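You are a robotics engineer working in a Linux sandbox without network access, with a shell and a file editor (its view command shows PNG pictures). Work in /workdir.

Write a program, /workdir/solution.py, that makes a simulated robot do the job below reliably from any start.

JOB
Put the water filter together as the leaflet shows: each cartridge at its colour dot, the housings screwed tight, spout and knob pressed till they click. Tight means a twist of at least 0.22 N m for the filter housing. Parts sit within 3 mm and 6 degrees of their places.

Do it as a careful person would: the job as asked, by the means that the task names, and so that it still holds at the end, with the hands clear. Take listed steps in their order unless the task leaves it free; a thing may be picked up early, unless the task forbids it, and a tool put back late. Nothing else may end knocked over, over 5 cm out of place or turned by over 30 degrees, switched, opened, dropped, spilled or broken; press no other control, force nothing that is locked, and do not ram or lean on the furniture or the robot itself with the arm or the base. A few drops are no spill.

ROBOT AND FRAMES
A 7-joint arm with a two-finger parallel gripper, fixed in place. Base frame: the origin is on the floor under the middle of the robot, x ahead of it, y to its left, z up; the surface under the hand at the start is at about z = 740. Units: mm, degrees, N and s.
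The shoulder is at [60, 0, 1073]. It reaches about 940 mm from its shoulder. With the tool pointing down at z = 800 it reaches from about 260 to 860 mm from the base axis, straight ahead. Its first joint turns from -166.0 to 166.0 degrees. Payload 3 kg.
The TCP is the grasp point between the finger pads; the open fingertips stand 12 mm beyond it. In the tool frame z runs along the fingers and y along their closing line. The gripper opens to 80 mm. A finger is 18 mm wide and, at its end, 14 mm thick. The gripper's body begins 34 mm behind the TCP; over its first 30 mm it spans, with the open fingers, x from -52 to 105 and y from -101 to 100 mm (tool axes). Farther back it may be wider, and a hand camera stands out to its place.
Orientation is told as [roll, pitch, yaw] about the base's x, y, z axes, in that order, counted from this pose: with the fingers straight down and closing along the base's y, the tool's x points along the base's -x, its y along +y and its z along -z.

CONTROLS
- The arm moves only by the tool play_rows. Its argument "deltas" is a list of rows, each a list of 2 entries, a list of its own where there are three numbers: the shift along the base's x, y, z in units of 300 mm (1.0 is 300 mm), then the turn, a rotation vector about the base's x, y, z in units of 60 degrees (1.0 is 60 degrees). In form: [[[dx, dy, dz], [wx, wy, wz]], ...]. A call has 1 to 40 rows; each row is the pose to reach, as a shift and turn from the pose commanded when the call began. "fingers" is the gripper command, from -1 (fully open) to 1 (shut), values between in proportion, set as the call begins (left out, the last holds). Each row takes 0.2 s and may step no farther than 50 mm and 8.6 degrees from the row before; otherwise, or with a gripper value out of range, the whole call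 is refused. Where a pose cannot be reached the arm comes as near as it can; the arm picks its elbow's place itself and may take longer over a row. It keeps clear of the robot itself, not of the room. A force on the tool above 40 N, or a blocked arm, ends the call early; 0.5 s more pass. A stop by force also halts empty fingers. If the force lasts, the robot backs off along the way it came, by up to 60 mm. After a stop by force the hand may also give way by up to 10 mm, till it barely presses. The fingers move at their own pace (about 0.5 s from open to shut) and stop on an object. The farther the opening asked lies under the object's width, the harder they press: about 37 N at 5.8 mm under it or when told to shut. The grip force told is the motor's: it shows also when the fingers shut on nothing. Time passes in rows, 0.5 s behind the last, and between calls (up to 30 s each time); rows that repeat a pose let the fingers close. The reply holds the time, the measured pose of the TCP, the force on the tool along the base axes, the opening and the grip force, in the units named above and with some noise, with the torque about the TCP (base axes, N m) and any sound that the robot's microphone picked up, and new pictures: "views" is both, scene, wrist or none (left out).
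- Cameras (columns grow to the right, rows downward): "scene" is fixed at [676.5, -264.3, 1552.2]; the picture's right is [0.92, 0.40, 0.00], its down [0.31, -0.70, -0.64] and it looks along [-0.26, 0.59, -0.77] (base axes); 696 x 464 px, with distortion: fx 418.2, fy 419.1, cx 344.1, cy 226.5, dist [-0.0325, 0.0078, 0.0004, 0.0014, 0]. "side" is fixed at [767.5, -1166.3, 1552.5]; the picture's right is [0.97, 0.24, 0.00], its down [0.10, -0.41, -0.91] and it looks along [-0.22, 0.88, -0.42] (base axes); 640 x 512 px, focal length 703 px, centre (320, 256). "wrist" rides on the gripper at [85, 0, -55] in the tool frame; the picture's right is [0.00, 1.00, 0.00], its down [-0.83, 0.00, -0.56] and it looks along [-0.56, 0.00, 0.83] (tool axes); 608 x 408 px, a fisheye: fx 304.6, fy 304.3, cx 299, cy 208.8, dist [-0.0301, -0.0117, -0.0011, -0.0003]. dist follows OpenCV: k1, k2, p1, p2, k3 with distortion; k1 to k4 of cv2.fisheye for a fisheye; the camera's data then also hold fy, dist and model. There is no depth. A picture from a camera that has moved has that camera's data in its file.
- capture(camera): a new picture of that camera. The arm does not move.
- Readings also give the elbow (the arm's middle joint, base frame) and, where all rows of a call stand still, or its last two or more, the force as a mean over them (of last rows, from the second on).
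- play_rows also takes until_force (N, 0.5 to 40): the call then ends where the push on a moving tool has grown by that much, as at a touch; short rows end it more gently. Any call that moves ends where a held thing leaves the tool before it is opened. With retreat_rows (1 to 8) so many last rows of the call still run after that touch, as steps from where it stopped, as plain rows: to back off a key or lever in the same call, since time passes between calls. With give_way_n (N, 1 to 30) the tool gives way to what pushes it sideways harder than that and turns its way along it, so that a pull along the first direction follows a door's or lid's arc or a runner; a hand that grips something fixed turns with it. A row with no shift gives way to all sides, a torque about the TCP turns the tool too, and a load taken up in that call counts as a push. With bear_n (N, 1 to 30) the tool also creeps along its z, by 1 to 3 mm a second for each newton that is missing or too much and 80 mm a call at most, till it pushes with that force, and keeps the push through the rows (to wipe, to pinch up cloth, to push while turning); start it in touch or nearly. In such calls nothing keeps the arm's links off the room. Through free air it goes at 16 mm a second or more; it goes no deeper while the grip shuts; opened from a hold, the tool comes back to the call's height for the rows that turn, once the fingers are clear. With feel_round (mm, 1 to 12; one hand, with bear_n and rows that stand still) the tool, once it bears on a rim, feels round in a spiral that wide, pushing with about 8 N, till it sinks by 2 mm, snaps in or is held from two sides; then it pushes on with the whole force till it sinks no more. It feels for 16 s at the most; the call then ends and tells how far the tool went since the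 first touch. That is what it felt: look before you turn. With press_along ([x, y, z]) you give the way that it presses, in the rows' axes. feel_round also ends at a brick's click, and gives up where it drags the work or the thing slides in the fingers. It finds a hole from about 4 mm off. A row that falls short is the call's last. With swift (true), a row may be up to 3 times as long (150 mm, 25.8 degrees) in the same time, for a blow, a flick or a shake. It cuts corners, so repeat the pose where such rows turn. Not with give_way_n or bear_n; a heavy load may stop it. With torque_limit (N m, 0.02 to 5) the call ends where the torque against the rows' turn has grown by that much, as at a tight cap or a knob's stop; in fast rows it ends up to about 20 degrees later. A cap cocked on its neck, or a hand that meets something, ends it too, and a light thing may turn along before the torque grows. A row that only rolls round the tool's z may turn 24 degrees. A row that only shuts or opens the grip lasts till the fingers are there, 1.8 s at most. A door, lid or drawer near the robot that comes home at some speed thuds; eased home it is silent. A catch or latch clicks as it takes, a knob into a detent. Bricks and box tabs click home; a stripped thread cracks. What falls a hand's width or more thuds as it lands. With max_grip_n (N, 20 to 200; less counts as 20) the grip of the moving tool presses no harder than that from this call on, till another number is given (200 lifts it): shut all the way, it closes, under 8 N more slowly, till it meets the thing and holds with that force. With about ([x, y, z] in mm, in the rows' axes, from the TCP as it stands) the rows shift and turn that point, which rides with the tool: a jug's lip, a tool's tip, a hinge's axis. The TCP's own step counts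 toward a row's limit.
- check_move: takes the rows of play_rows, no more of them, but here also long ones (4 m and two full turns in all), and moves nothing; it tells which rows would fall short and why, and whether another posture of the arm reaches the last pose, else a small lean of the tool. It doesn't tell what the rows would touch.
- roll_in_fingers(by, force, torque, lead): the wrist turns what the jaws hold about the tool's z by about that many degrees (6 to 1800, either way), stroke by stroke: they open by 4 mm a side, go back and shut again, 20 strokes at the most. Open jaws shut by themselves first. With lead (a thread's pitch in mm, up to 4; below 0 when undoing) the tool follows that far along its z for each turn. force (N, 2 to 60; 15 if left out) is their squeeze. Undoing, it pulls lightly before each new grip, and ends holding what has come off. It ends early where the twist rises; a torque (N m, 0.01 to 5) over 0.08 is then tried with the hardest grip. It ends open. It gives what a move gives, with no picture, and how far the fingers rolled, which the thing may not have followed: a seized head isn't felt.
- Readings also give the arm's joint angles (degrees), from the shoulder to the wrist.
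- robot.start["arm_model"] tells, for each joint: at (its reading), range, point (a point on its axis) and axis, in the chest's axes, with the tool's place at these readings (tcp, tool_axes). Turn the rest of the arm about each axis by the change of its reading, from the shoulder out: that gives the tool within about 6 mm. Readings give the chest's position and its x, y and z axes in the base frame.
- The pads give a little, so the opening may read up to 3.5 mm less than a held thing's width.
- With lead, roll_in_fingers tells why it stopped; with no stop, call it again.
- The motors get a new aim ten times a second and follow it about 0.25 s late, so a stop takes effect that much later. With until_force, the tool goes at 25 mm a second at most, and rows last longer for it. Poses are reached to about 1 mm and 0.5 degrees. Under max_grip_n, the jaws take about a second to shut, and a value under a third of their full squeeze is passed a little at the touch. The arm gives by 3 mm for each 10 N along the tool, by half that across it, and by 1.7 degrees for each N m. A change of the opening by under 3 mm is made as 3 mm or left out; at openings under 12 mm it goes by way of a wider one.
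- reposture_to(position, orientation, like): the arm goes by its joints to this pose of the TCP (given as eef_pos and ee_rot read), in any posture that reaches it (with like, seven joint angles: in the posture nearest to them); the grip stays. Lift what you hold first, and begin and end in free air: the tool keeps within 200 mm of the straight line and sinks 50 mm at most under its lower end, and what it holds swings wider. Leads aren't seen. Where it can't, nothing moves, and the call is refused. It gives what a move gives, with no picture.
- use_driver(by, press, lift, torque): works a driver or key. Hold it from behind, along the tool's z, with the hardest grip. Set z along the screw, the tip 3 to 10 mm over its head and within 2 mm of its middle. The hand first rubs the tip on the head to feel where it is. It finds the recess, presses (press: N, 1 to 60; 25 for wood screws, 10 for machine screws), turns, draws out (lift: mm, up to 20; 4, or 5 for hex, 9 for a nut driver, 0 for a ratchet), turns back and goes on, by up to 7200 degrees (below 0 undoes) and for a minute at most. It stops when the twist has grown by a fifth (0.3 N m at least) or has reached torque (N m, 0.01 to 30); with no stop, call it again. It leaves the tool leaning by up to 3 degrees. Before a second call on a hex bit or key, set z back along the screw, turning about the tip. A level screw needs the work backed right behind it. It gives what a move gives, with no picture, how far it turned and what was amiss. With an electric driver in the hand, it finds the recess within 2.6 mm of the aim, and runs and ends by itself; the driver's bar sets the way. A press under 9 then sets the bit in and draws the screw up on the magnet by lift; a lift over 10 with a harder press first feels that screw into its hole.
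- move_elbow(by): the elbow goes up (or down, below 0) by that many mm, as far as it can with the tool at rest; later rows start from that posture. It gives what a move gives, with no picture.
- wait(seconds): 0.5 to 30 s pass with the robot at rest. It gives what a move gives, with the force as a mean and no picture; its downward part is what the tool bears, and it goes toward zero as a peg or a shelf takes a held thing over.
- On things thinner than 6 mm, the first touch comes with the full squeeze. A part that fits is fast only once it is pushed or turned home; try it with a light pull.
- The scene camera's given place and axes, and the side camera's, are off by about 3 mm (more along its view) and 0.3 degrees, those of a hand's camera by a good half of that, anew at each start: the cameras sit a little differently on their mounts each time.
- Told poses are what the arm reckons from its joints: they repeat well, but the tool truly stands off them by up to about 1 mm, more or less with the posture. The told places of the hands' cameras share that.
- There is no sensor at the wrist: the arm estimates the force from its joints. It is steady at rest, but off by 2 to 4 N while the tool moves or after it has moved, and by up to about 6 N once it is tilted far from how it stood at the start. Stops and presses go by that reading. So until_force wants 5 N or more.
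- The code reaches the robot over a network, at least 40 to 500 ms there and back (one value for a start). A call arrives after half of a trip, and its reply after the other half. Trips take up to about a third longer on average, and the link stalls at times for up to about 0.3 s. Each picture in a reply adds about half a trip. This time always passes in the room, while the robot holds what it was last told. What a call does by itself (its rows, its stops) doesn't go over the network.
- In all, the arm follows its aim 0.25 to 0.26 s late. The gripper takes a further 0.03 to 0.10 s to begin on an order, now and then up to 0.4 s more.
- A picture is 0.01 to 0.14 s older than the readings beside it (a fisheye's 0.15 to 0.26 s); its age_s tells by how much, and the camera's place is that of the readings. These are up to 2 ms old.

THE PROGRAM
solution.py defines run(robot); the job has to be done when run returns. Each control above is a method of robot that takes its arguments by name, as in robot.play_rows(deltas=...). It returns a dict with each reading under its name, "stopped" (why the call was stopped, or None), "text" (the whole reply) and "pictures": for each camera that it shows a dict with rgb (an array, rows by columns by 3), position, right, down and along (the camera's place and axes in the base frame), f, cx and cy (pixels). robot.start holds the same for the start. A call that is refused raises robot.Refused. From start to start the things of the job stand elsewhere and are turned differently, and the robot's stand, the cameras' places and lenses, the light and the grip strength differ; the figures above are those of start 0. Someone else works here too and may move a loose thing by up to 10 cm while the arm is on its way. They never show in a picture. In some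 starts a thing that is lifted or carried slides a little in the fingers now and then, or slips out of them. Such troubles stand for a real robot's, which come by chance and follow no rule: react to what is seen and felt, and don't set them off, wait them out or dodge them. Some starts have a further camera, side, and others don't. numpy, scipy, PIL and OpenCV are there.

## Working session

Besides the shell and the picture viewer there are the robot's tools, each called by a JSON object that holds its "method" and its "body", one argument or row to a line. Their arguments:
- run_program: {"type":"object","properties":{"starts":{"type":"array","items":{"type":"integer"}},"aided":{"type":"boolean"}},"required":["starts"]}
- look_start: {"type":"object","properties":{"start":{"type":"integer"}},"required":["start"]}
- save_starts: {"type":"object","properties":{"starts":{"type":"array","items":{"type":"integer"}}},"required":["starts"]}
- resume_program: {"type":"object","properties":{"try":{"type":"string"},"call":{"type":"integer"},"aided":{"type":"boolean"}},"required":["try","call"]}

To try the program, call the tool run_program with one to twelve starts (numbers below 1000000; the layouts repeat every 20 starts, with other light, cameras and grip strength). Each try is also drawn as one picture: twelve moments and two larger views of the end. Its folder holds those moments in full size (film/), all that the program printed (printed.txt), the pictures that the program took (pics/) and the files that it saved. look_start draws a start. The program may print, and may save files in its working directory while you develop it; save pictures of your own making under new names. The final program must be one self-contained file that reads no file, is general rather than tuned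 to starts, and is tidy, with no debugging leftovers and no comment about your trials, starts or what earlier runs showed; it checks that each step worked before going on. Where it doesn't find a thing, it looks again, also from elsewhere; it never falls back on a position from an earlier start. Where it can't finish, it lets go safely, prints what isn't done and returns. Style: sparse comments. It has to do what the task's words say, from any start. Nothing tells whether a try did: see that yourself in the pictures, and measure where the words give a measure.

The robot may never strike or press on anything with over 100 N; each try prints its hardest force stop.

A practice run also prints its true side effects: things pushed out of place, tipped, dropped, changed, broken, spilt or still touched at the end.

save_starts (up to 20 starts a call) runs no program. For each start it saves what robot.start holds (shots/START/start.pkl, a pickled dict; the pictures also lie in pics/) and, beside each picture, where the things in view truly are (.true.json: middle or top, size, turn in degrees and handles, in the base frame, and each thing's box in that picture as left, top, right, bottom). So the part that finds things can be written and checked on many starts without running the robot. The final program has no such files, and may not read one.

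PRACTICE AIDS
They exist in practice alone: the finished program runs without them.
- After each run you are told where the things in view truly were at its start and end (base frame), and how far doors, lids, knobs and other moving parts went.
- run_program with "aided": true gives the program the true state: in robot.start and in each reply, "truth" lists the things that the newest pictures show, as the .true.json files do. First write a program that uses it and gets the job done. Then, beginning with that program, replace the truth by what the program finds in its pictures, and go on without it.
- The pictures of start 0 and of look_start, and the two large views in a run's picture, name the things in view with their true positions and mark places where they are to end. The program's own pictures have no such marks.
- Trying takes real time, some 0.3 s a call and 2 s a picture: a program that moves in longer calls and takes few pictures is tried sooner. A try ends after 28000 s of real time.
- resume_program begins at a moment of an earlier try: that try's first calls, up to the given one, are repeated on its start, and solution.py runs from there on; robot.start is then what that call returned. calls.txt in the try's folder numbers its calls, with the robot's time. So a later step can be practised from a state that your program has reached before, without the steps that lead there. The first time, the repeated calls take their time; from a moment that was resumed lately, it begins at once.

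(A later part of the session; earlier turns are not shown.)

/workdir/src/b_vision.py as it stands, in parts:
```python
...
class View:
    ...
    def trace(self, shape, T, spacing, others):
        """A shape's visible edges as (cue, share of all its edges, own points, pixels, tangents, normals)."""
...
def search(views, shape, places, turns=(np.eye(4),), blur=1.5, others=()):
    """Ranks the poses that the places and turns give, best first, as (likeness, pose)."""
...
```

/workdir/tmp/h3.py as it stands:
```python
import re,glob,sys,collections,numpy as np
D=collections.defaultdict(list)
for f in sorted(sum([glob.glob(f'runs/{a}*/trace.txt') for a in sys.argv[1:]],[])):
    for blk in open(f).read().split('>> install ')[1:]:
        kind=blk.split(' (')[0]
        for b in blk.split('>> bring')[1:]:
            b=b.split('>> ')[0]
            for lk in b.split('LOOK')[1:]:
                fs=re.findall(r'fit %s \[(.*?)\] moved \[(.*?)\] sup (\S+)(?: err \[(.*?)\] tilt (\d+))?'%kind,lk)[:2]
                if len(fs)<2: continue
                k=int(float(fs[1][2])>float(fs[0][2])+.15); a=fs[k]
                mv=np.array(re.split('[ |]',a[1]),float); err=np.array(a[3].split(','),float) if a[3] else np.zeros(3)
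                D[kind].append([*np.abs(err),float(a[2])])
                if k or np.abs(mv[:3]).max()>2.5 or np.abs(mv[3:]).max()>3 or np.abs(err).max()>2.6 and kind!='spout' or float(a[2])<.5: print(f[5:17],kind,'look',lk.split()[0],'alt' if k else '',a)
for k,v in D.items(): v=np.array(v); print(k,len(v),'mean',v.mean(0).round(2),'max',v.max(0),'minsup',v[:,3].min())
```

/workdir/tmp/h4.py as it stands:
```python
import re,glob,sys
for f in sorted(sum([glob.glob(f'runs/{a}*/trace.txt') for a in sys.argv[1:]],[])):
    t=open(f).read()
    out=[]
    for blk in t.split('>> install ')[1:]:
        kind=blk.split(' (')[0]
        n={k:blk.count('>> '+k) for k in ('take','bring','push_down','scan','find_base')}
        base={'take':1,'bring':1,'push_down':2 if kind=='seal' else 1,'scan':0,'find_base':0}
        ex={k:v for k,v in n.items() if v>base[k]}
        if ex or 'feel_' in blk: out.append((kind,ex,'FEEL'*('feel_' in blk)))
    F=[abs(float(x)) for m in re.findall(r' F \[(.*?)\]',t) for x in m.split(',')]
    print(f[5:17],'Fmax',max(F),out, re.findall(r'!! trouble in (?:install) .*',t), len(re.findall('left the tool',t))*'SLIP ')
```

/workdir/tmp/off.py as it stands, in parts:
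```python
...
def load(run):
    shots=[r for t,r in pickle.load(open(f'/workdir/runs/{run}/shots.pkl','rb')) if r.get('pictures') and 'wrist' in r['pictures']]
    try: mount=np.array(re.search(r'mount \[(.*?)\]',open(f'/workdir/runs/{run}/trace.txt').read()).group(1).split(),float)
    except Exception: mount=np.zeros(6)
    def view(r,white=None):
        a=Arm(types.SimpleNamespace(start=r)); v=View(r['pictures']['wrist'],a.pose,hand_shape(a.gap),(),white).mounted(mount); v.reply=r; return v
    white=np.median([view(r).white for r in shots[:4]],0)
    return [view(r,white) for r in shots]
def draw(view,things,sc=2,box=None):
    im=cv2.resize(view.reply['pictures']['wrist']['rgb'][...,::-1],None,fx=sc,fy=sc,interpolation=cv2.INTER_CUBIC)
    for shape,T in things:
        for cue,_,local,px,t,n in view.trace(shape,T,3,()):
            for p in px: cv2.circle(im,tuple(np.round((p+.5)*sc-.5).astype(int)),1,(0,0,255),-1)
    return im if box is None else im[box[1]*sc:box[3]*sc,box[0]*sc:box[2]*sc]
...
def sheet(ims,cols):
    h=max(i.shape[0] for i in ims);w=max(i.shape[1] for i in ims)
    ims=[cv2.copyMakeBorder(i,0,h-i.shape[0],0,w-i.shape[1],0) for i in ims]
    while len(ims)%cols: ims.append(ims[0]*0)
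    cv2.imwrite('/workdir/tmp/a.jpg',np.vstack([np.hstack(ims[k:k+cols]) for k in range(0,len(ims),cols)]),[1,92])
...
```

```bash
cd /workdir && python tmp/h4.py 027 | cut -c1-420; grep -n "left the tool\|HEARD thud\|40 N\|force on the tool" runs/027*/trace.txt | cut -c1-260
```

```text
027_start10/ Fmax 23.4 [] [] 
027_start12/ Fmax 23.6 [('seal', {'take': 2, 'bring': 2, 'scan': 1, 'find_base': 2}, ''), ('housing', {'take': 2, 'bring': 7, 'scan': 1, 'find_base': 1}, 'FEEL'), ('housing', {'bring': 2}, '')] [] SLIP 
027_start13/ Fmax 22.1 [('housing', {'take': 3, 'bring': 2, 'scan': 2, 'find_base': 2}, ''), ('trim ring', {'take': 2, 'bring': 2, 'scan': 1, 'find_base': 1}, '')] [] SLIP SLIP 
027_start14/ Fmax 22.0 [('housing', {'bring': 2}, '')] [] 
027_start15/ Fmax 23.4 [('seal', {'take': 4, 'bring': 3, 'scan': 3, 'find_base': 3}, '')] [] SLIP 
027_start16/ Fmax 27.5 [('cap', {'take': 2, 'scan': 1}, ''), ('spout', {'bring': 4, 'scan': 25, 'find_base': 5}, 'FEEL')] ['!! trouble in install the spout could not be fitted'] 
027_start18/ Fmax 23.5 [('seal', {'take': 2, 'bring': 2, 'scan': 1, 'find_base': 1}, ''), ('seal', {'take': 2, 'scan': 1}, ''), ('carbon cartridge', {'take': 2, 'bring': 2, 'scan': 1, 'find_base': 1}, '')] [] SLIP 
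027_start19/ Fmax 23.3 [] [] 
027_start6/t Fmax 18.0 [('seal', {'take': 3, 'bring': 2, 'scan': 2, 'find_base': 2}, ''), ('seal', {'take': 2, 'scan': 1}, ''), ('sediment cartridge', {'push_down': 4, 'scan': 9, 'find_base': 5}, '')] ['!! trouble in install the sediment cartridge could not be fitted'] SLIP SLIP 
027_start7/t Fmax 26.3 [] [] 
027_start8/t Fmax 24.1 [('seal', {'push_down': 4}, '')] [] 
027_start9/t Fmax 25.7 [] [] 
runs/027_start12/trace.txt:322:146 330.6 10   [325.4, 477.4, 999.9] [-0.2, 0.1, 130.1] F [0.4, 0.5, -0.8] M -0.02 gap 0.0 30.3 j7 -65.8 HEARD thud STOP row 10: the held thing left the tool
runs/027_start13/trace.txt:947:516 1113.2 8   [446.3, -391.7, 965.5] [-0.2, -0.2, -35.0] F [-1.0, 1.5, -1.0] M 0.08 gap 39.0 0.1 j7 -9.4 STOP row 4: the held thing left the tool
runs/027_start13/trace.txt:1030:549 1200.5 8   [446.3, -393.6, 879.0] [-0.2, 0.1, -34.9] F [-0.2, -0.1, 1.9] M 0.19 gap 0.0 25.1 j7 -8.3 STOP row 8: the held thing left the tool
runs/027_start15/trace.txt:250:99 263.5 3  g13.5 [371.9, 338.1, 797.2] [-0.1, -0.9, 21.9] F [1.8, -0.6, 1.9] M 0.04 gap 6.5 0.2 j7 35.0 STOP row 1: the force on the tool passed its limit at 40 N (the readings ar
runs/027_start15/trace.txt:313:136 340.1 10   [260.5, 553.8, 990.2] [-0.2, -0.3, 139.8] F [1.2, -0.2, 0.5] M -0.08 gap 0.0 24.5 j7 -62.8 HEARD thud STOP row 9: the held thing left the tool
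runs/027_start15/trace.txt:771:343 888.7 7 {'bear_': 6}  [381.2, 314.0, 882.0] [0.0, 0.1, 41.9] F [0.1, -2.5, 0.4] M 0.12 gap 3.1 0.1 j7 -10.8 STOP row 7: the force on the tool passed its limit at 40 N (the readings ar
runs/027_start18/trace.txt:136:39 141.6 10   [398.6, 137.6, 979.6] [0.0, 0.0, 100.2] F [-1.1, 2.4, -1.5] M -0.08 gap 0.0 29.5 j7 -80.1 HEARD thud STOP row 8: the held thing left the tool
runs/027_start19/trace.txt:179:69 196.9 7 {'bear_': 18}  [425.1, -58.0, 786.4] [0.1, -0.1, 1.4] F [-0.4, 0.1, 2.0] M -0.11 gap 49.7 0.0 j7 -53.9 STOP row 3: the force on the tool passed its limit at 40 N (the readings ar
runs/027_start19/trace.txt:241:92 255.1 3  g13.5 [445.8, -128.9, 796.5] [0.4, -0.2, -43.8] F [-0.8, -0.4, 1.3] M -0.16 gap 13.5 0.0 j7 50.5 STOP row 1: the force on the tool passed its limit at 40 N (the readings ar
runs/027_start19/trace.txt:351:161 400.5 7 {'bear_': 18}  [430.6, -237.4, 786.4] [-0.1, 0.0, -18.7] F [-0.1, 1.2, 1.4] M -0.11 gap 49.7 0.0 j7 -57.7 STOP row 4: the force on the tool passed its limit at 40 N (the readings ar
runs/027_start6/trace.txt:230:90 219.8 10   [417.2, 182.5, 1000.3] [0.1, 0.0, 85.3] F [-0.6, 1.2, -0.3] M 0.08 gap 0.0 24.5 j7 -64.6 HEARD thud STOP row 10: the held thing left the tool
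runs/027_start6/trace.txt:313:117 303.0 8   [395.1, 162.6, 788.1] [0.1, -0.2, -5.0] F [-0.4, 1.4, -0.1] M -0.02 gap 0.0 25.6 j7 56.1 STOP row 8: the held thing left the tool
runs/027_start6/trace.txt:409:146 400.4 3 {'until': 8}  [460.2, -68.1, 796.2] [-0.7, 0.1, 26.9] F [-1.3, -1.1, 2.9] M -0.07 gap 4.3 33.4 j7 -23.0 STOP row 3: the force on the tool passed its limit at 40 N (the readings ar
```

```bash
cd /workdir && python tmp/h3.py 027 | cut -c1-200
```

```text
027_start10/ spout look 92  ('575.7 339.2 924.8|0.0 -0.0 -127', '-0.5 0.7 -0.6|-0.1 -0.1 -1', '0.43', '0.6, -0.3, -0.2', '0')
027_start12/ cap look 64  ('455.8 250.2 901.9|-0.5 -0.4 43', '-0.3 0.1 -3.6|-0.5 -0.2 -0', '0.98', '-2.2, -1.8, 1.0', '0')
027_start12/ housing look 76  ('385.0 304.6 907.8|-0.5 -0.3 23', '1.0 -0.2 -0.2|-0.5 0.0 0', '0.31', '9.0, -6.4, 7.0', '15')
027_start12/ housing look 86  ('349.6 329.8 922.7|0.4 -0.5 52', '0.5 0.9 1.0|-0.3 -0.5 -0', '0.50', '5.6, 4.8, -4.0', '7')
027_start12/ housing look 87 alt ('339.7 320.6 903.2|6.8 5.2 52', '-0.7 3.6 1.0|-0.4 -2.4 -0', '0.77', '-5.3, -3.4, -5.5', '6')
027_start12/ housing look 88  ('351.1 329.9 908.2|-0.1 -0.0 52', '-0.9 0.4 0.6|0.1 0.0 -0', '0.75', '2.1, 1.9, -4.6', '2')
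027_start12/ housing look 89  ('350.0 328.9 909.1|0.2 -0.2 52', '-1.4 -0.2 0.8|0.1 -0.2 0', '0.53', '2.0, 3.9, -4.6', '3')
027_start12/ housing look 90 alt ('349.1 322.9 908.0|1.0 3.8 47', '1.6 -2.8 0.5|-0.7 1.5 0', '0.81', '1.1, -3.1, -4.8', '4')
027_start13/ trim ring look 103  ('492.6 -274.4 985.4|0.2 0.1 122', '-0.8 -0.2 0.1|-0.0 -0.1 -0', '0.24', '0.6, 0.6, 1.4', '0')
027_start15/ seal look 43 alt ('452.4 255.8 992.2|-10.4 -3.1 18', '-0.5 0.3 0.9|1.0 0.1 -0', '0.36', '5.4, 1.8, -4.8', '5')
027_start15/ seal look 52 alt ('444.5 251.2 993.8|-2.4 -0.3 20', '-2.7 0.8 3.1|1.5 0.5 -0', '0.68', '-0.5, 0.2, -1.2', '1')
027_start15/ spout look 118  ('516.4 209.1 924.6|0.7 0.9 -132', '4.6 -0.1 0.1|-1.2 -0.0 0', '0.73', '-1.3, -0.3, -0.4', '0')
027_start16/ spout look 96  ('545.6 310.9 924.5|-0.4 0.1 -133', '-1.7 1.2 -0.0|0.2 -0.5 -0', '0.45', '5.2, 4.2, -0.5', '0')
027_start16/ spout look 97  ('542.5 311.4 826.4|-0.2 -0.1 -133', '-0.8 0.3 -0.2|0.1 -0.2 0', '0.41', '5.1, 4.7, -0.6', '0')
027_start16/ spout look 98  ('542.2 310.4 823.2|0.0 0.2 -133', '0.3 -0.1 -0.7|-0.3 -0.0 0', '0.48', '4.8, 4.7, -1.8', '0')
027_start16/ spout look 99  ('541.0 307.0 822.4|0.6 0.9 -133', '1.2 -1.1 -0.7|-0.9 0.4 0', '0.48', '4.6, 4.2, -2.6', '1')
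027_start16/ spout look 100  ('539.9 306.7 822.6|0.8 1.4 -133', '2.1 -0.0 -0.4|-0.9 -0.0 0', '0.43', '4.8, 3.7, -4.4', '1')
027_start18/ carbon cartridge look 49  ('506.5 -96.9 924.1|-0.3 -0.8 -43', '0.2 1.3 -0.8|0.1 -0.4 0', '0.62', '0.5, 0.1, 24.1', '1')
027_start18/ carbon cartridge look 50  ('505.5 -98.4 829.3|0.0 0.1 -43', '0.0 -0.1 0.4|-0.0 -0.1 -0', '0.66', '0.5, -0.4, 24.3', '0')
027_start6/t seal look 37  ('446.8 -47.9 991.5|-0.1 -0.2 26', '-1.7 -1.0 2.6|-0.3 -0.3 -0', '0.77', '-2.2, -0.9, 1.5', '2')
027_start8/t mineral cartridge look 42 alt ('549.1 280.4 916.1|0.4 0.8 -0', '-0.9 -0.2 1.3|0.5 0.6 -0', '0.87', '0.1, 0.4, 0.1', '1')
027_start9/t seal look 16 alt ('361.1 488.4 986.3|0.4 0.5 82', '-1.4 -1.8 1.1|0.8 -0.1 0', '0.88', '1.1, 0.4, 0.3', '0')
seal 72 mean [0.8  0.61 0.62 0.78] max [5.4  1.9  4.8  0.96] minsup 0.36
sediment cartridge 22 mean [0.75 0.45 0.69 0.7 ] max [1.6  0.9  1.8  0.86] minsup 0.57
carbon cartridge 24 mean [0.63 0.57 2.5  0.78] max [ 1.3   1.2  24.3   0.88] minsup 0.62
mineral cartridge 22 mean [0.54 0.53 0.57 0.87] max [1.3  1.1  1.7  0.92] minsup 0.83
cap 66 mean [1.02 0.67 0.65 0.96] max [2.4 1.8 1.4 1. ] minsup 0.89
housing 43 mean [1.2  1.09 1.3  0.75] max [9.   6.4  7.   0.85] minsup 0.31
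knob 22 mean [0.86 0.57 0.48 0.83] max [2.2 1.2 1.2 1. ] minsup 0.63
trim ring 23 mean [0.48 0.38 0.4  0.68] max [2.   1.   1.4  0.84] minsup 0.24
spout 25 mean [1.45 1.28 0.9  0.64] max [5.2  4.7  4.4  0.78] minsup 0.41
```

```bash
cd /workdir && sed -n '226,318p' runs/027_start6/trace.txt | grep -v "search" | grep -v "^[0-9]* [0-9.]* 2   " | cut -c1-165 | awk '!/fit (cap|.*cartridge|base|cartridge tray)/' | head -60
```

```text
88 215.0 6  g0 [417.7, 182.1, 762.9] [0.1, 0.0, 85.3] F [-1.2, 0.0, 1.7] M 0.03 gap 4.3 32.7 j7 -44.9
89 217.2 8   [418.0, 181.9, 788.0] [0.1, 0.0, 85.3] F [-0.3, 1.0, 0.3] M 0.01 gap 4.3 33.0 j7 -47.5
>> insert seal (-35.0, 0.0) cpu 34
>> bring seal (-35.0, 0.0) cpu 34
90 219.8 10   [417.2, 182.5, 1000.3] [0.1, 0.0, 85.3] F [-0.6, 1.2, -0.3] M 0.08 gap 0.0 24.5 j7 -64.6 HEARD thud STOP row 10: the held thing left the tool
!! trouble in bring the part slipped out of the fingers
!! trouble in insert the part slipped out of the fingers
>> free_hand cpu 34
>> find_base cpu 34
91 220.9 3   [417.3, 182.1, 1070.4] [0.1, 0.0, 85.3] F [-0.7, 1.5, 0.4] M -0.02 gap 0.0 25.1 j7 -64.9
92 225.2 18  g80 [473.4, -87.5, 1074.5] [-0.1, 20.1, -12.1] F [-0.4, 2.4, 0.7] M 0.19 gap 79.9 0.1 j7 -0.8
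93 LOOK 21 [473.3, -87.4, 1074.6] [-0.1, 20.1, -12.0]
>> inspect seal (-35.0, 0.0) cpu 36
94 229.8 7  g80 [442.5, -47.2, 1000.1] [0.4, 0.0, -6.7] F [0.5, 0.3, 0.9] M 0.04 gap 79.9 0.0 j7 -5.0
95 237.4 12 {'until': 8}  [443.4, -46.8, 829.0] [-0.1, -0.2, -6.7] F [-0.4, 0.8, 2.4] M 0.12 gap 79.9 0.0 j7 2.5
96 LOOK 22 [443.3, -46.8, 829.1] [-0.1, -0.2, -6.7]
   fit seal [446.7 -42.2 767.8|0.4 0.1 -177] moved [-0.6 1.3 0.8|-0.4 -0.1 -0] sup 0.17 err [0.7, -85.2, -2.2] tilt 0
   SEAT seal None
>> scan cartridge tray cpu 36
97 240.9 10   [443.1, -46.6, 1069.6] [-0.3, -0.1, -6.7] F [0.3, 1.0, -0.1] M 0.03 gap 79.9 0.2 j7 -4.9
98 243.7 11  g80 [415.3, 248.7, 1075.1] [0.1, 20.0, 35.2] F [0.3, -0.7, 1.7] M 0.11 gap 79.9 0.1 j7 -3.7
99 LOOK 23 [415.3, 248.6, 1075.2] [0.1, 20.0, 35.2]
100 248.2 15  g80 [380.9, 255.4, 1075.2] [-0.1, 20.1, 125.0] F [-0.5, 0.2, 0.4] M -0.07 gap 79.9 0.1 j7 -78.8
101 LOOK 24 [380.9, 255.4, 1075.2] [-0.1, 20.1, 124.9]
102 252.9 16  g80 [439.4, 194.2, 1074.8] [-0.1, 19.9, 27.1] F [-0.1, 1.2, 0.9] M 0.23 gap 79.9 0.1 j7 -3.5
103 LOOK 25 [439.3, 194.3, 1074.7] [-0.1, 19.9, 27.2]
104 257.4 15  g80 [405.7, 204.7, 1075.1] [0.3, 19.9, 117.1] F [0.2, 1.1, 1.5] M -0.22 gap 79.9 0.2 j7 -78.2
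105 LOOK 26 [405.7, 204.7, 1075.1] [0.3, 19.9, 117.0]
   FOUND sediment cartridge ['err [-1.6, 0.5, -0.0] tilt 0']
   FOUND carbon cartridge ['err [-1.1, -0.4, -0.0] tilt 0']
   FOUND mineral cartridge ['err [-1.4, -0.0, -0.0] tilt 0']
   FOUND cap ['err [-0.9, 0.3, 0.1] tilt 0', 'err [-0.6, 0.7, 0.1] tilt 0', 'err [-1.4, -0.5, 0.1] tilt 0']
   fit seal [483.6 179.9 752.0|0.0 0.0 0] moved [0.6 -0.1 -0.0|0.0 0.0 0] sup 0.90 err [-0.4, 0.9, -0.0] tilt 0
   fit seal [397.6 189.0 752.0|0.0 0.0 0] moved [-1.4 0.0 -0.0|0.0 0.0 0] sup 0.98 err [-0.4, 0.0, -0.0] tilt 0
   fit seal [445.5 42.5 770.1|0.0 0.0 0] moved [-1.5 0.5 0.1|0.0 0.0 0] sup 0.92 err [-0.5, -0.5, 0.1] tilt 0
   fit seal [512.4 246.6 744.0|0.0 0.0 0] moved [-0.6 0.6 -0.0|0.0 0.0 0] sup 0.26 err [28.4, 67.6, -8.0] tilt 0
   FOUND seal ['err [-0.4, 0.0, -0.0] tilt 0', 'err [-0.4, 0.9, -0.0] tilt 0']
>> pick seal cpu 53
>> take seal cpu 53
106 280.2 21  g80 [395.7, 162.7, 1000.0] [0.0, 0.1, -4.7] F [-1.4, 1.1, 0.1] M 0.01 gap 79.9 0.0 j7 15.6
107 LOOK 27 [395.7, 162.7, 1000.0] [0.0, 0.1, -5.2]
   fit seal [397.5 188.7 751.9|0.0 0.0 0] moved [-0.6 0.7 -0.1|0.0 0.0 0] sup 0.97 err [-0.5, -0.3, -0.1] tilt 0
   fit seal [483.6 179.6 751.9|0.0 0.0 0] moved [-0.5 0.7 -0.0|0.0 0.0 0] sup 0.90 err [-0.4, 0.6, -0.1] tilt 0
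108 290.3 14 {'until': 8} g16 [394.7, 163.2, 797.8] [0.0, 0.1, -4.7] F [0.1, 0.2, 2.0] M 0.28 gap 15.8 0.1 j7 52.4
109 LOOK 28 [394.7, 163.1, 797.9] [0.0, 0.1, -4.7]
   fit seal [397.1 189.1 752.0|0.0 0.0 0] moved [0.3 0.0 0.0|0.0 0.0 0] sup 0.86 err [-0.9, 0.1, -0.0] tilt 0
110 292.8 2 {'until': 8}  [395.6, 163.7, 779.2] [0.0, 0.1, -5.1] F [-0.7, 0.2, 1.2] M 0.04 gap 15.8 0.0 j7 58.7
111 295.0 8 {'until': 8}  [394.9, 162.6, 763.0] [0.0, 0.1, -5.1] F [0.4, 2.0, 0.5] M 0.0 gap 15.8 0.0 j7 62.8
116 301.0 6  g0 [394.8, 162.4, 763.5] [-0.4, -0.1, -4.7] F [0.1, 1.7, 0.5] M 0.25 gap 5.8 33.4 j7 63.3
117 303.0 8   [395.1, 162.6, 788.1] [0.1, -0.2, -5.0] F [-0.4, 1.4, -0.1] M -0.02 gap 0.0 25.6 j7 56.1 STOP row 8: the held thing left the tool
!! trouble in pick the part slipped out of the fingers
>> free_hand cpu 54
>> find_base cpu 54
118 306.0 12   [394.9, 163.3, 1069.9] [0.0, -0.2, -5.0] F [0.0, -0.1, 0.1] M -0.08 gap 0.0 25.9 j7 14.1
119 308.4 9  g80 [469.5, -88.4, 1074.6] [0.1, 19.9, -12.0] F [-1.0, -0.3, 2.1] M 0.12 gap 79.9 0.2 j7 -2.1
```

```bash
cd /workdir/tmp && cat > t10.py <<'E'
from off import *
ims=[]
for run,idx in (('027_start18',(49,50)),('027_start12',(76,86,87)),('027_start16',(95,96,97)),('027_start13',(103,)),('027_start15',(43,52,118))):
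    V=load(run)
    for i in idx:
        im=draw(V[i],[],1,(110,0,490,408)); cv2.putText(im,f'{run[4:]} {i}',(5,20),0,.6,(0,0,255),2); ims.append(im)
sheet(ims,4)
E
python t10.py
```

```text
(no output)
```

View /workdir/tmp/a.jpg

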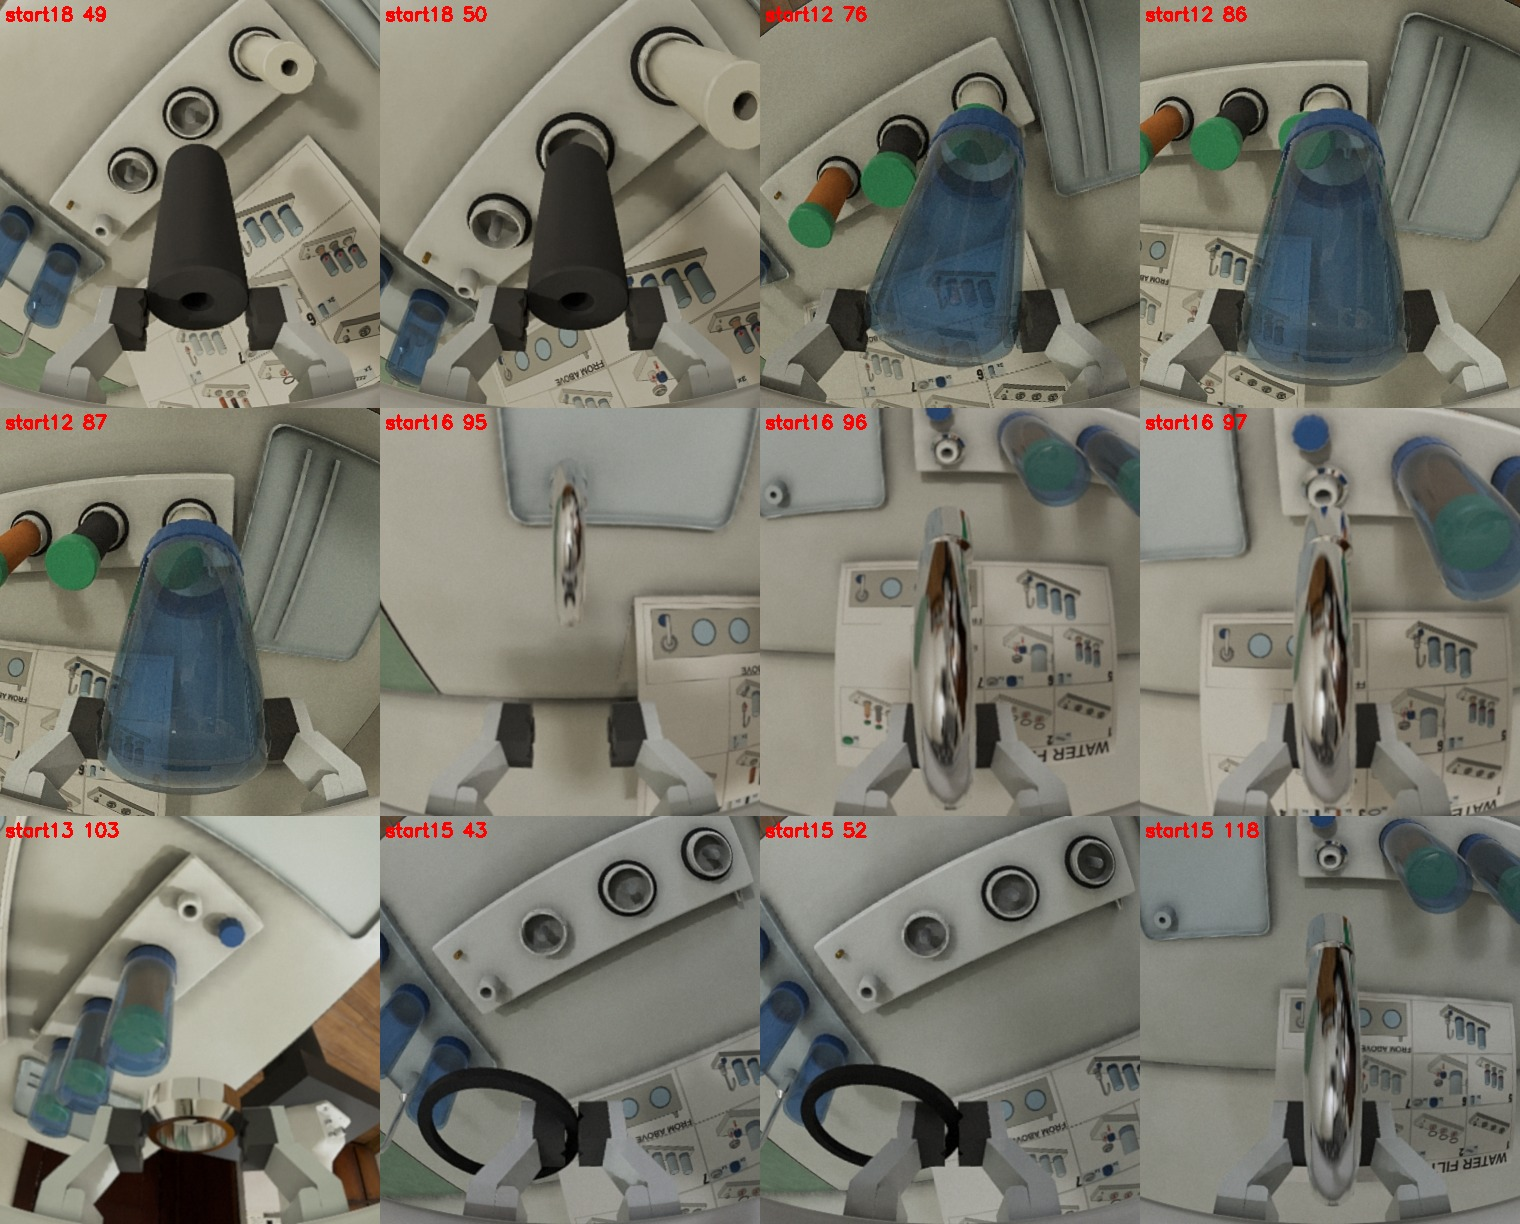

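```bash
cd /workdir && cat > tmp/blk.py <<'E'
import re,sys
r,kind,k=sys.argv[1],sys.argv[2],int(sys.argv[3]); pat=sys.argv[4] if len(sys.argv)>4 else '.'; a,b=map(int,(sys.argv[5] if len(sys.argv)>5 else '0,70').split(','))
B=[x for x in open(f'/workdir/runs/{r}/trace.txt').read().split('>> install ')[1:] if x.startswith(kind)][k]
L=[re.sub(r' cpu \d+| j7 \S+|moved \[.*?\] ','',l)[:165] for l in B.split('\n') if re.search(pat,l)]
print('\n'.join(L[a:b])); print('(%d lines)'%len(L))
E
python tmp/blk.py 027_start12 housing 0 "fit base|fit housing.*tilt|!!|>> (take|bring|free|screw)|STOP|feel" 0,75 | cut -c1-150
```

```text
>> take housing
   fit housing [658.3 32.1 744.0|0.0 0.0 0] sup 0.85 err [-0.7, 0.1, 0.3] tilt 0
   fit housing [592.8 -33.7 744.1|0.0 0.0 0] sup 0.85 err [-1.2, -0.7, 0.4] tilt 0
   fit housing [593.1 -34.3 744.5|0.0 0.0 0] sup 0.79 err [-0.9, -1.3, 0.8] tilt 0
>> bring housing (-125.0, 0.0)
   fit housing [384.6 302.7 925.8|-0.5 0.2 23] sup 0.83 err [-1.4, -0.3, 2.0] tilt 0
   fit housing [386.0 303.3 920.3|-1.4 -0.2 23] sup 0.79 err [0.0, 0.3, -3.5] tilt 0
   fit base [484.2 229.5 740.0|0.0 0.0 -37] sup 1.00 err [-0.9, 0.9, 0.0] tilt 0
509 1059.2 9 {'until': 7}  [385.8, 305.0, 889.1] [0.5, 0.7, 22.8] F [-0.6, 0.3, -0.1] M -0.07 gap 54.1 39.0 STOP row 9: touch
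>> bring housing (-125.0, 0.0)
   fit housing [385.7 305.0 905.8|-0.4 -0.2 23] sup 0.82 err [-1.3, 0.0, 2.0] tilt 0
   fit housing [385.6 305.0 905.6|-0.3 -0.2 23] sup 0.84 err [-1.4, -0.0, 1.9] tilt 0
   fit base [484.4 229.5 740.0|0.0 0.0 -37] sup 0.99 err [-0.8, -0.1, 0.0] tilt 0
521 1083.9 9 {'until': 7}  [386.3, 305.2, 890.4] [0.7, 1.2, 22.6] F [-4.4, -2.6, 1.1] M -0.21 gap 53.8 37.7 STOP row 6: touch
522 1085.1 3 {'until': 7}  [386.3, 305.2, 890.4] [0.7, 1.2, 22.5] F [-2.5, -2.1, 0.5] M -0.15 gap 53.8 37.5 STOP row 3: touch
524 1092.9 7 {'bear_': 10, 'feel_': 3}  [386.2, 305.1, 890.4] [0.8, 1.1, 22.1] F [0.7, 2.5, -1.9] M -0.11 gap 53.8 37.3 STOP row 7: it sank and bears 
>> bring housing (-125.0, 0.0)
   fit housing [386.3 305.4 906.5|-0.6 -0.3 23] sup 0.85 err [-0.7, 0.4, 1.8] tilt 0
   fit housing [387.8 305.9 900.9|-1.6 -0.6 23] sup 0.82 err [0.8, 0.9, -3.8] tilt 0
   fit base [483.8 229.1 740.0|0.0 0.0 -37] sup 1.00 err [-0.4, 0.5, 0.0] tilt 0
531 1111.7 9 {'until': 7}  [384.7, 303.8, 890.9] [1.0, 1.8, 23.2] F [-4.8, -4.5, 2.9] M -0.1 gap 53.8 37.4 STOP row 7: touch
532 1113.1 3 {'until': 7}  [384.5, 303.5, 890.8] [1.1, 1.7, 23.2] F [-3.3, -0.9, -0.4] M -0.11 gap 53.8 37.1 STOP row 3: touch
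534 1119.7 7 {'bear_': 10, 'feel_': 3}  [384.4, 303.5, 890.7] [0.9, 1.6, 22.4] F [-0.6, -0.4, 0.7] M -0.25 gap 53.8 37.7 STOP row 7: it sank and bears
>> bring housing (-125.0, 0.0)
   fit housing [385.0 304.6 907.8|-0.5 -0.3 23] sup 0.31 err [9.0, -6.4, 7.0] tilt 15
   fit housing [388.5 307.3 904.9|0.8 -0.4 23] sup 0.32 err [12.5, -3.7, 4.2] tilt 15
!! trouble in bring the housing does not sit well in the fingers
!! trouble in insert the housing does not sit well in the fingers
>> free_hand
540 1139.0 16 {'until': 6}  [594.8, -33.5, 864.8] [1.1, 1.9, 10.1] F [-0.2, 0.4, -0.6] M -0.13 gap 55.1 39.0 STOP row 10: touch
541 1140.4 9 {'until': 6}  [594.3, -33.4, 864.9] [1.0, 1.7, 10.1] F [-0.2, 0.3, -0.8] M -0.18 gap 55.1 38.1 STOP row 4: touch
   fit base [455.7 263.9 740.0|0.0 0.0 -32] sup 0.49 err [5.6, 10.3, 0.0] tilt 0
   fit base [449.2 253.3 740.0|0.0 0.0 -38] sup 0.99 err [-0.9, -0.4, 0.0] tilt 0
   fit housing [343.3 325.4 770.3|0.3 -0.5 -128] sup 0.23 err [-238.7, 345.4, 22.6] tilt 9
   fit housing [657.0 32.0 744.0|0.0 0.0 0] sup 0.83 err [-2.0, -0.0, 0.2] tilt 0
   fit housing [722.1 97.6 743.9|0.0 0.0 0] sup 0.82 err [-1.9, 0.6, 0.2] tilt 0
   fit housing [586.2 -26.2 744.1|0.0 0.0 0] sup 0.52 err [4.2, -6.2, -3.6] tilt 9
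>> take housing
   fit housing [657.6 32.2 744.1|0.0 0.0 0] sup 0.88 err [-1.4, 0.2, 0.3] tilt 0
   fit housing [587.5 -23.2 744.1|0.0 0.0 0] sup 0.38 err [5.5, -3.2, -3.6] tilt 9
   fit housing [590.2 -23.8 744.0|0.0 0.0 0] sup 0.30 err [8.2, -3.8, -3.8] tilt 9
>> bring housing (-125.0, 0.0)
   fit housing [349.6 329.8 922.7|0.4 -0.5 52] sup 0.50 err [5.6, 4.8, -4.0] tilt 7
   fit housing [356.6 337.3 918.8|-3.5 -4.2 52] sup 0.49 err [12.6, 12.3, -7.9] tilt 7
   fit base [449.5 253.6 740.0|0.0 0.0 -38] sup 0.94 err [-0.6, -0.1, 0.0] tilt 0
580 1241.0 12 {'until': 8}  [350.3, 332.4, 985.0] [-0.3, -0.1, 52.4] F [0.7, 0.8, -1.5] M -0.14 gap 54.1 36.9 STOP row 7: touch
581 1242.7 10 {'until': 8}  [351.2, 331.4, 985.2] [-0.3, -0.1, 52.5] F [0.5, 1.0, -0.3] M -0.13 gap 54.1 36.6 STOP row 5: touch
>> bring housing (-125.0, 0.0)
   fit housing [347.5 325.6 906.3|1.0 1.4 52] sup 0.52 err [2.5, 1.6, -2.4] tilt 6
   fit housing [339.7 320.6 903.2|6.8 5.2 52] sup 0.77 err [-5.3, -3.4, -5.5] tilt 6
   fit base [449.8 253.6 740.0|0.0 0.0 -38] sup 1.00 err [-0.3, -0.1, 0.0] tilt 0
   fit housing [351.1 329.9 908.2|-0.1 -0.0 52] sup 0.75 err [2.1, 1.9, -4.6] tilt 2
   fit housing [351.6 330.9 905.2|0.9 0.2 52] sup 0.57 err [2.6, 2.9, -7.5] tilt 2
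   fit base [449.4 253.4 740.0|0.0 0.0 -38] sup 0.98 err [-0.6, -0.3, 0.0] tilt 0
588 1255.1 12 {'until': 8}  [348.6, 329.7, 981.2] [-3.0, -7.2, 53.0] F [-0.2, 0.7, -0.4] M -0.15 gap 54.1 36.9 STOP row 10: touch
589 1256.6 6 {'until': 8}  [348.5, 329.2, 981.3] [-2.8, -7.6, 52.9] F [-0.4, 0.9, 1.6] M -0.14 gap 54.1 36.5 STOP row 5: touch
591 1273.2 7 {'bear_': 10, 'feel_': 3}  [355.9, 327.2, 897.5] [3.7, -13.1, 52.4] F [0.0, 0.4, -1.7] M -0.15 gap 54.1 36.2
>> bring housing (-125.0, 0.0)
   fit housing [350.0 328.9 909.1|0.2 -0.2 52] sup 0.53 err [2.0, 3.9, -4.6] tilt 3
   fit housing [344.3 319.9 909.4|3.4 4.9 52] sup 0.64 err [-3.7, -5.1, -4.3] tilt 3
   fit base [449.5 253.4 740.0|0.0 0.0 -38] sup 1.00 err [-0.6, -0.3, 0.0] tilt 0
   fit housing [351.3 328.3 908.3|-0.2 0.8 47] sup 0.54 err [3.3, 2.3, -4.5] tilt 4
   fit housing [349.1 322.9 908.0|1.0 3.8 47] sup 0.81 err [1.1, -3.1, -4.8] tilt 4
   fit base [449.7 253.1 740.0|0.0 0.0 -38] sup 0.99 err [-0.4, -0.6, 0.0] tilt 0
>> screw
   fit housing [346.4 327.5 775.6|0.0 0.0 0] sup 0.65 err [-2.6, -2.5, -4.2] tilt 0
   fit housing [346.7 328.1 775.3|0.0 0.0 0] sup 0.77 err [-1.3, -0.9, -1.4] tilt 0
   fit housing [346.8 328.0 775.4|0.0 0.0 0] sup 0.80 err [-1.2, -1.0, 0.6] tilt 0
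632 1374.6 30 {'bear_': 6, 'torqu': 0.3}  [347.2, 329.4, 880.5] [0.2, 0.0, 97.3] F [-0.7, 1.7, -1.9] M -0.48 gap 54.8 38.8 STOP row 12: the torque gre
   fit housing [344.9 328.1 775.2|-0.1 0.0 -128] sup 0.85 err [-2.1, 0.1, 1.4] tilt 0
(70 lines)
```

```bash
cd /workdir && python tmp/blk.py 027_start16 spout 0 "spout|!!|>> |STOP|feel|g0|HEARD|bear" 0,62 | cut -c1-150
```

```text
spout (135.1, 20.25)
>> pick spout
>> take spout
   search spout 0.40 [734.7 182.7 746.0|0.0 0.0 -135]
   fit spout [734.5 183.8 746.0|0.0 0.0 -135] sup 0.57 err [-1.2, 0.2, 0.0] tilt 0
   search spout 0.42 [738.4 187.2 746.0|0.0 0.0 -135]
   fit spout [738.2 187.1 746.0|0.0 0.0 -136] sup 0.43 err [2.6, 3.5, 0.0] tilt 0
714 1497.6 6  g0 [736.7, 186.0, 884.3] [0.1, -14.9, 44.6] F [0.9, 1.5, 2.1] M 0.08 gap 9.8 34.8
>> insert spout (135.1, 20.25)
>> bring spout (135.1, 20.25)
   search spout 0.73 [545.7 312.8 912.9|0.1 -0.1 -133]
   fit spout [545.6 310.9 924.5|-0.4 0.1 -133] sup 0.45 err [5.2, 4.2, -0.5] tilt 0
   fit spout [546.0 311.8 912.3|0.1 0.5 -134] sup 0.53 err [5.6, 5.0, -12.7] tilt 0
   search spout 0.75 [563.5 334.3 823.1|-6.8 -7.4 -134]
   fit spout [542.5 311.4 826.4|-0.2 -0.1 -133] sup 0.41 err [5.1, 4.7, -0.6] tilt 0
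   fit spout [565.2 335.4 822.7|-7.4 -7.6 -133] sup 0.51 err [27.8, 28.6, -4.3] tilt 0
726 1519.9 20 {'until': 7}  [539.7, 307.6, 930.0] [0.7, -14.7, 46.1] F [-0.9, 1.5, 3.2] M 0.05 gap 9.8 35.2 STOP row 10: touch
727 1521.6 16 {'until': 7}  [539.6, 307.4, 930.0] [0.7, -14.7, 46.1] F [-0.8, 1.1, 2.5] M 0.19 gap 9.8 35.6 STOP row 6: touch
728 1523.6 7 {'bear_': 7}  [539.6, 307.5, 930.0] [0.7, -14.7, 46.1] F [-1.1, 0.9, 6.0] M 0.2 gap 9.8 34.9
>> bring spout (135.1, 20.25)
   search spout 0.73 [563.7 333.2 819.3|-7.0 -7.3 -133]
   fit spout [542.2 310.4 823.2|0.0 0.2 -133] sup 0.48 err [4.8, 4.7, -1.8] tilt 0
   fit spout [565.0 335.1 820.0|-7.4 -7.7 -133] sup 0.48 err [27.5, 29.4, -5.0] tilt 0
736 1535.6 20 {'until': 7}  [540.1, 307.4, 930.1] [0.9, -14.6, 45.7] F [0.9, 1.4, 2.3] M 0.13 gap 9.8 35.1 STOP row 11: touch
737 1537.3 15 {'until': 7}  [540.2, 307.5, 930.1] [1.0, -14.5, 45.7] F [0.5, 1.7, 2.1] M 0.07 gap 9.8 35.0 STOP row 6: touch
738 1539.3 7 {'bear_': 7}  [540.1, 307.4, 930.2] [1.2, -14.8, 45.6] F [-0.1, 1.2, 7.0] M 0.1 gap 9.8 35.0
739 1556.1 7 {'bear_': 10, 'feel_': 3}  [542.6, 305.9, 929.4] [1.5, -15.3, 44.7] F [0.0, 3.1, 8.7] M 0.12 gap 9.8 35.0
>> bring spout (135.1, 20.25)
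   search spout 0.68 [560.0 325.8 824.2|-7.0 -6.8 -133]
   fit spout [541.0 307.0 822.4|0.6 0.9 -133] sup 0.48 err [4.6, 4.2, -2.6] tilt 1
   fit spout [560.0 323.9 822.4|-6.5 -5.3 -133] sup 0.44 err [23.6, 21.2, -2.6] tilt 1
744 1565.2 20 {'until': 7}  [539.7, 307.0, 929.6] [0.5, -15.5, 45.9] F [0.8, 1.3, 0.5] M 0.07 gap 9.8 34.9 STOP row 12: touch
745 1566.8 14 {'until': 7}  [539.1, 306.7, 929.4] [0.4, -15.8, 45.9] F [0.5, 1.4, 1.1] M 0.13 gap 9.8 35.0 STOP row 5: touch
746 1568.8 7 {'bear_': 7}  [539.5, 306.8, 929.4] [0.4, -15.7, 45.9] F [-0.4, 0.9, 6.8] M 0.13 gap 9.8 35.1
747 1585.6 7 {'bear_': 10, 'feel_': 3}  [541.0, 305.4, 928.9] [0.6, -16.5, 45.0] F [-1.2, 3.4, 7.7] M -0.07 gap 9.8 35.1
>> bring spout (135.1, 20.25)
   search spout 0.53 [563.1 331.1 825.3|-8.0 -8.0 -133]
   fit spout [539.9 306.7 822.6|0.8 1.4 -133] sup 0.43 err [4.8, 3.7, -4.4] tilt 1
   fit spout [563.9 330.2 825.2|-8.3 -7.6 -133] sup 0.42 err [28.8, 27.2, -1.8] tilt 1
753 1596.0 21 {'until': 7}  [539.4, 306.9, 929.0] [0.6, -16.7, 45.4] F [-0.7, 1.0, 1.8] M 0.07 gap 9.8 34.4 STOP row 13: touch
754 1597.6 13 {'until': 7}  [539.3, 305.8, 928.9] [0.8, -16.9, 45.3] F [-0.6, 1.6, 1.7] M 0.02 gap 9.8 34.9 STOP row 5: touch
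755 1599.6 7 {'bear_': 7}  [539.6, 306.0, 928.9] [0.8, -16.8, 45.4] F [-1.6, 1.2, 7.5] M 0.01 gap 9.8 34.7
756 1616.5 7 {'bear_': 10, 'feel_': 3}  [542.2, 304.3, 928.4] [0.8, -17.3, 44.2] F [0.0, 3.2, 8.5] M 0.13 gap 9.8 35.4
!! trouble in insert the spout does not go onto its seat
>> free_hand
761 1632.5 16 {'until': 6}  [734.8, 183.2, 898.3] [0.4, -16.4, 43.4] F [-0.3, 0.9, 2.0] M 0.22 gap 9.8 35.6 STOP row 11: touch
762 1634.0 9 {'until': 6}  [735.0, 182.6, 898.2] [0.6, -16.8, 43.3] F [-0.2, 1.0, 1.2] M 0.11 gap 9.8 34.8 STOP row 4: touch
>> let_go
>> find_base
>> inspect spout (135.1, 20.25)
   search spout 0.13 [543.5 305.5 777.0|0.0 0.0 -134]
   fit spout [543.2 305.7 777.8|0.2 -0.0 -133] sup 0.17 err [-155.3, 179.5, 105.8] tilt 89
   SEAT spout None
>> scan housing tray
   search spout 0.12 [732.0 184.7 746.0|0.0 0.0 -96]
   fit spout [733.8 184.0 746.0|0.0 0.0 -98] sup 0.26 err [35.3, 57.8, 74.0] tilt 89
   FOUND spout []
   search spout 0.11 [731.7 184.4 746.0|0.0 0.0 -102]
   fit spout [733.5 184.0 746.0|0.0 0.0 -106] sup 0.27 err [35.0, 57.8, 74.0] tilt 89
   FOUND spout []
>> pick spout
>> scan housing tray
(265 lines)
```

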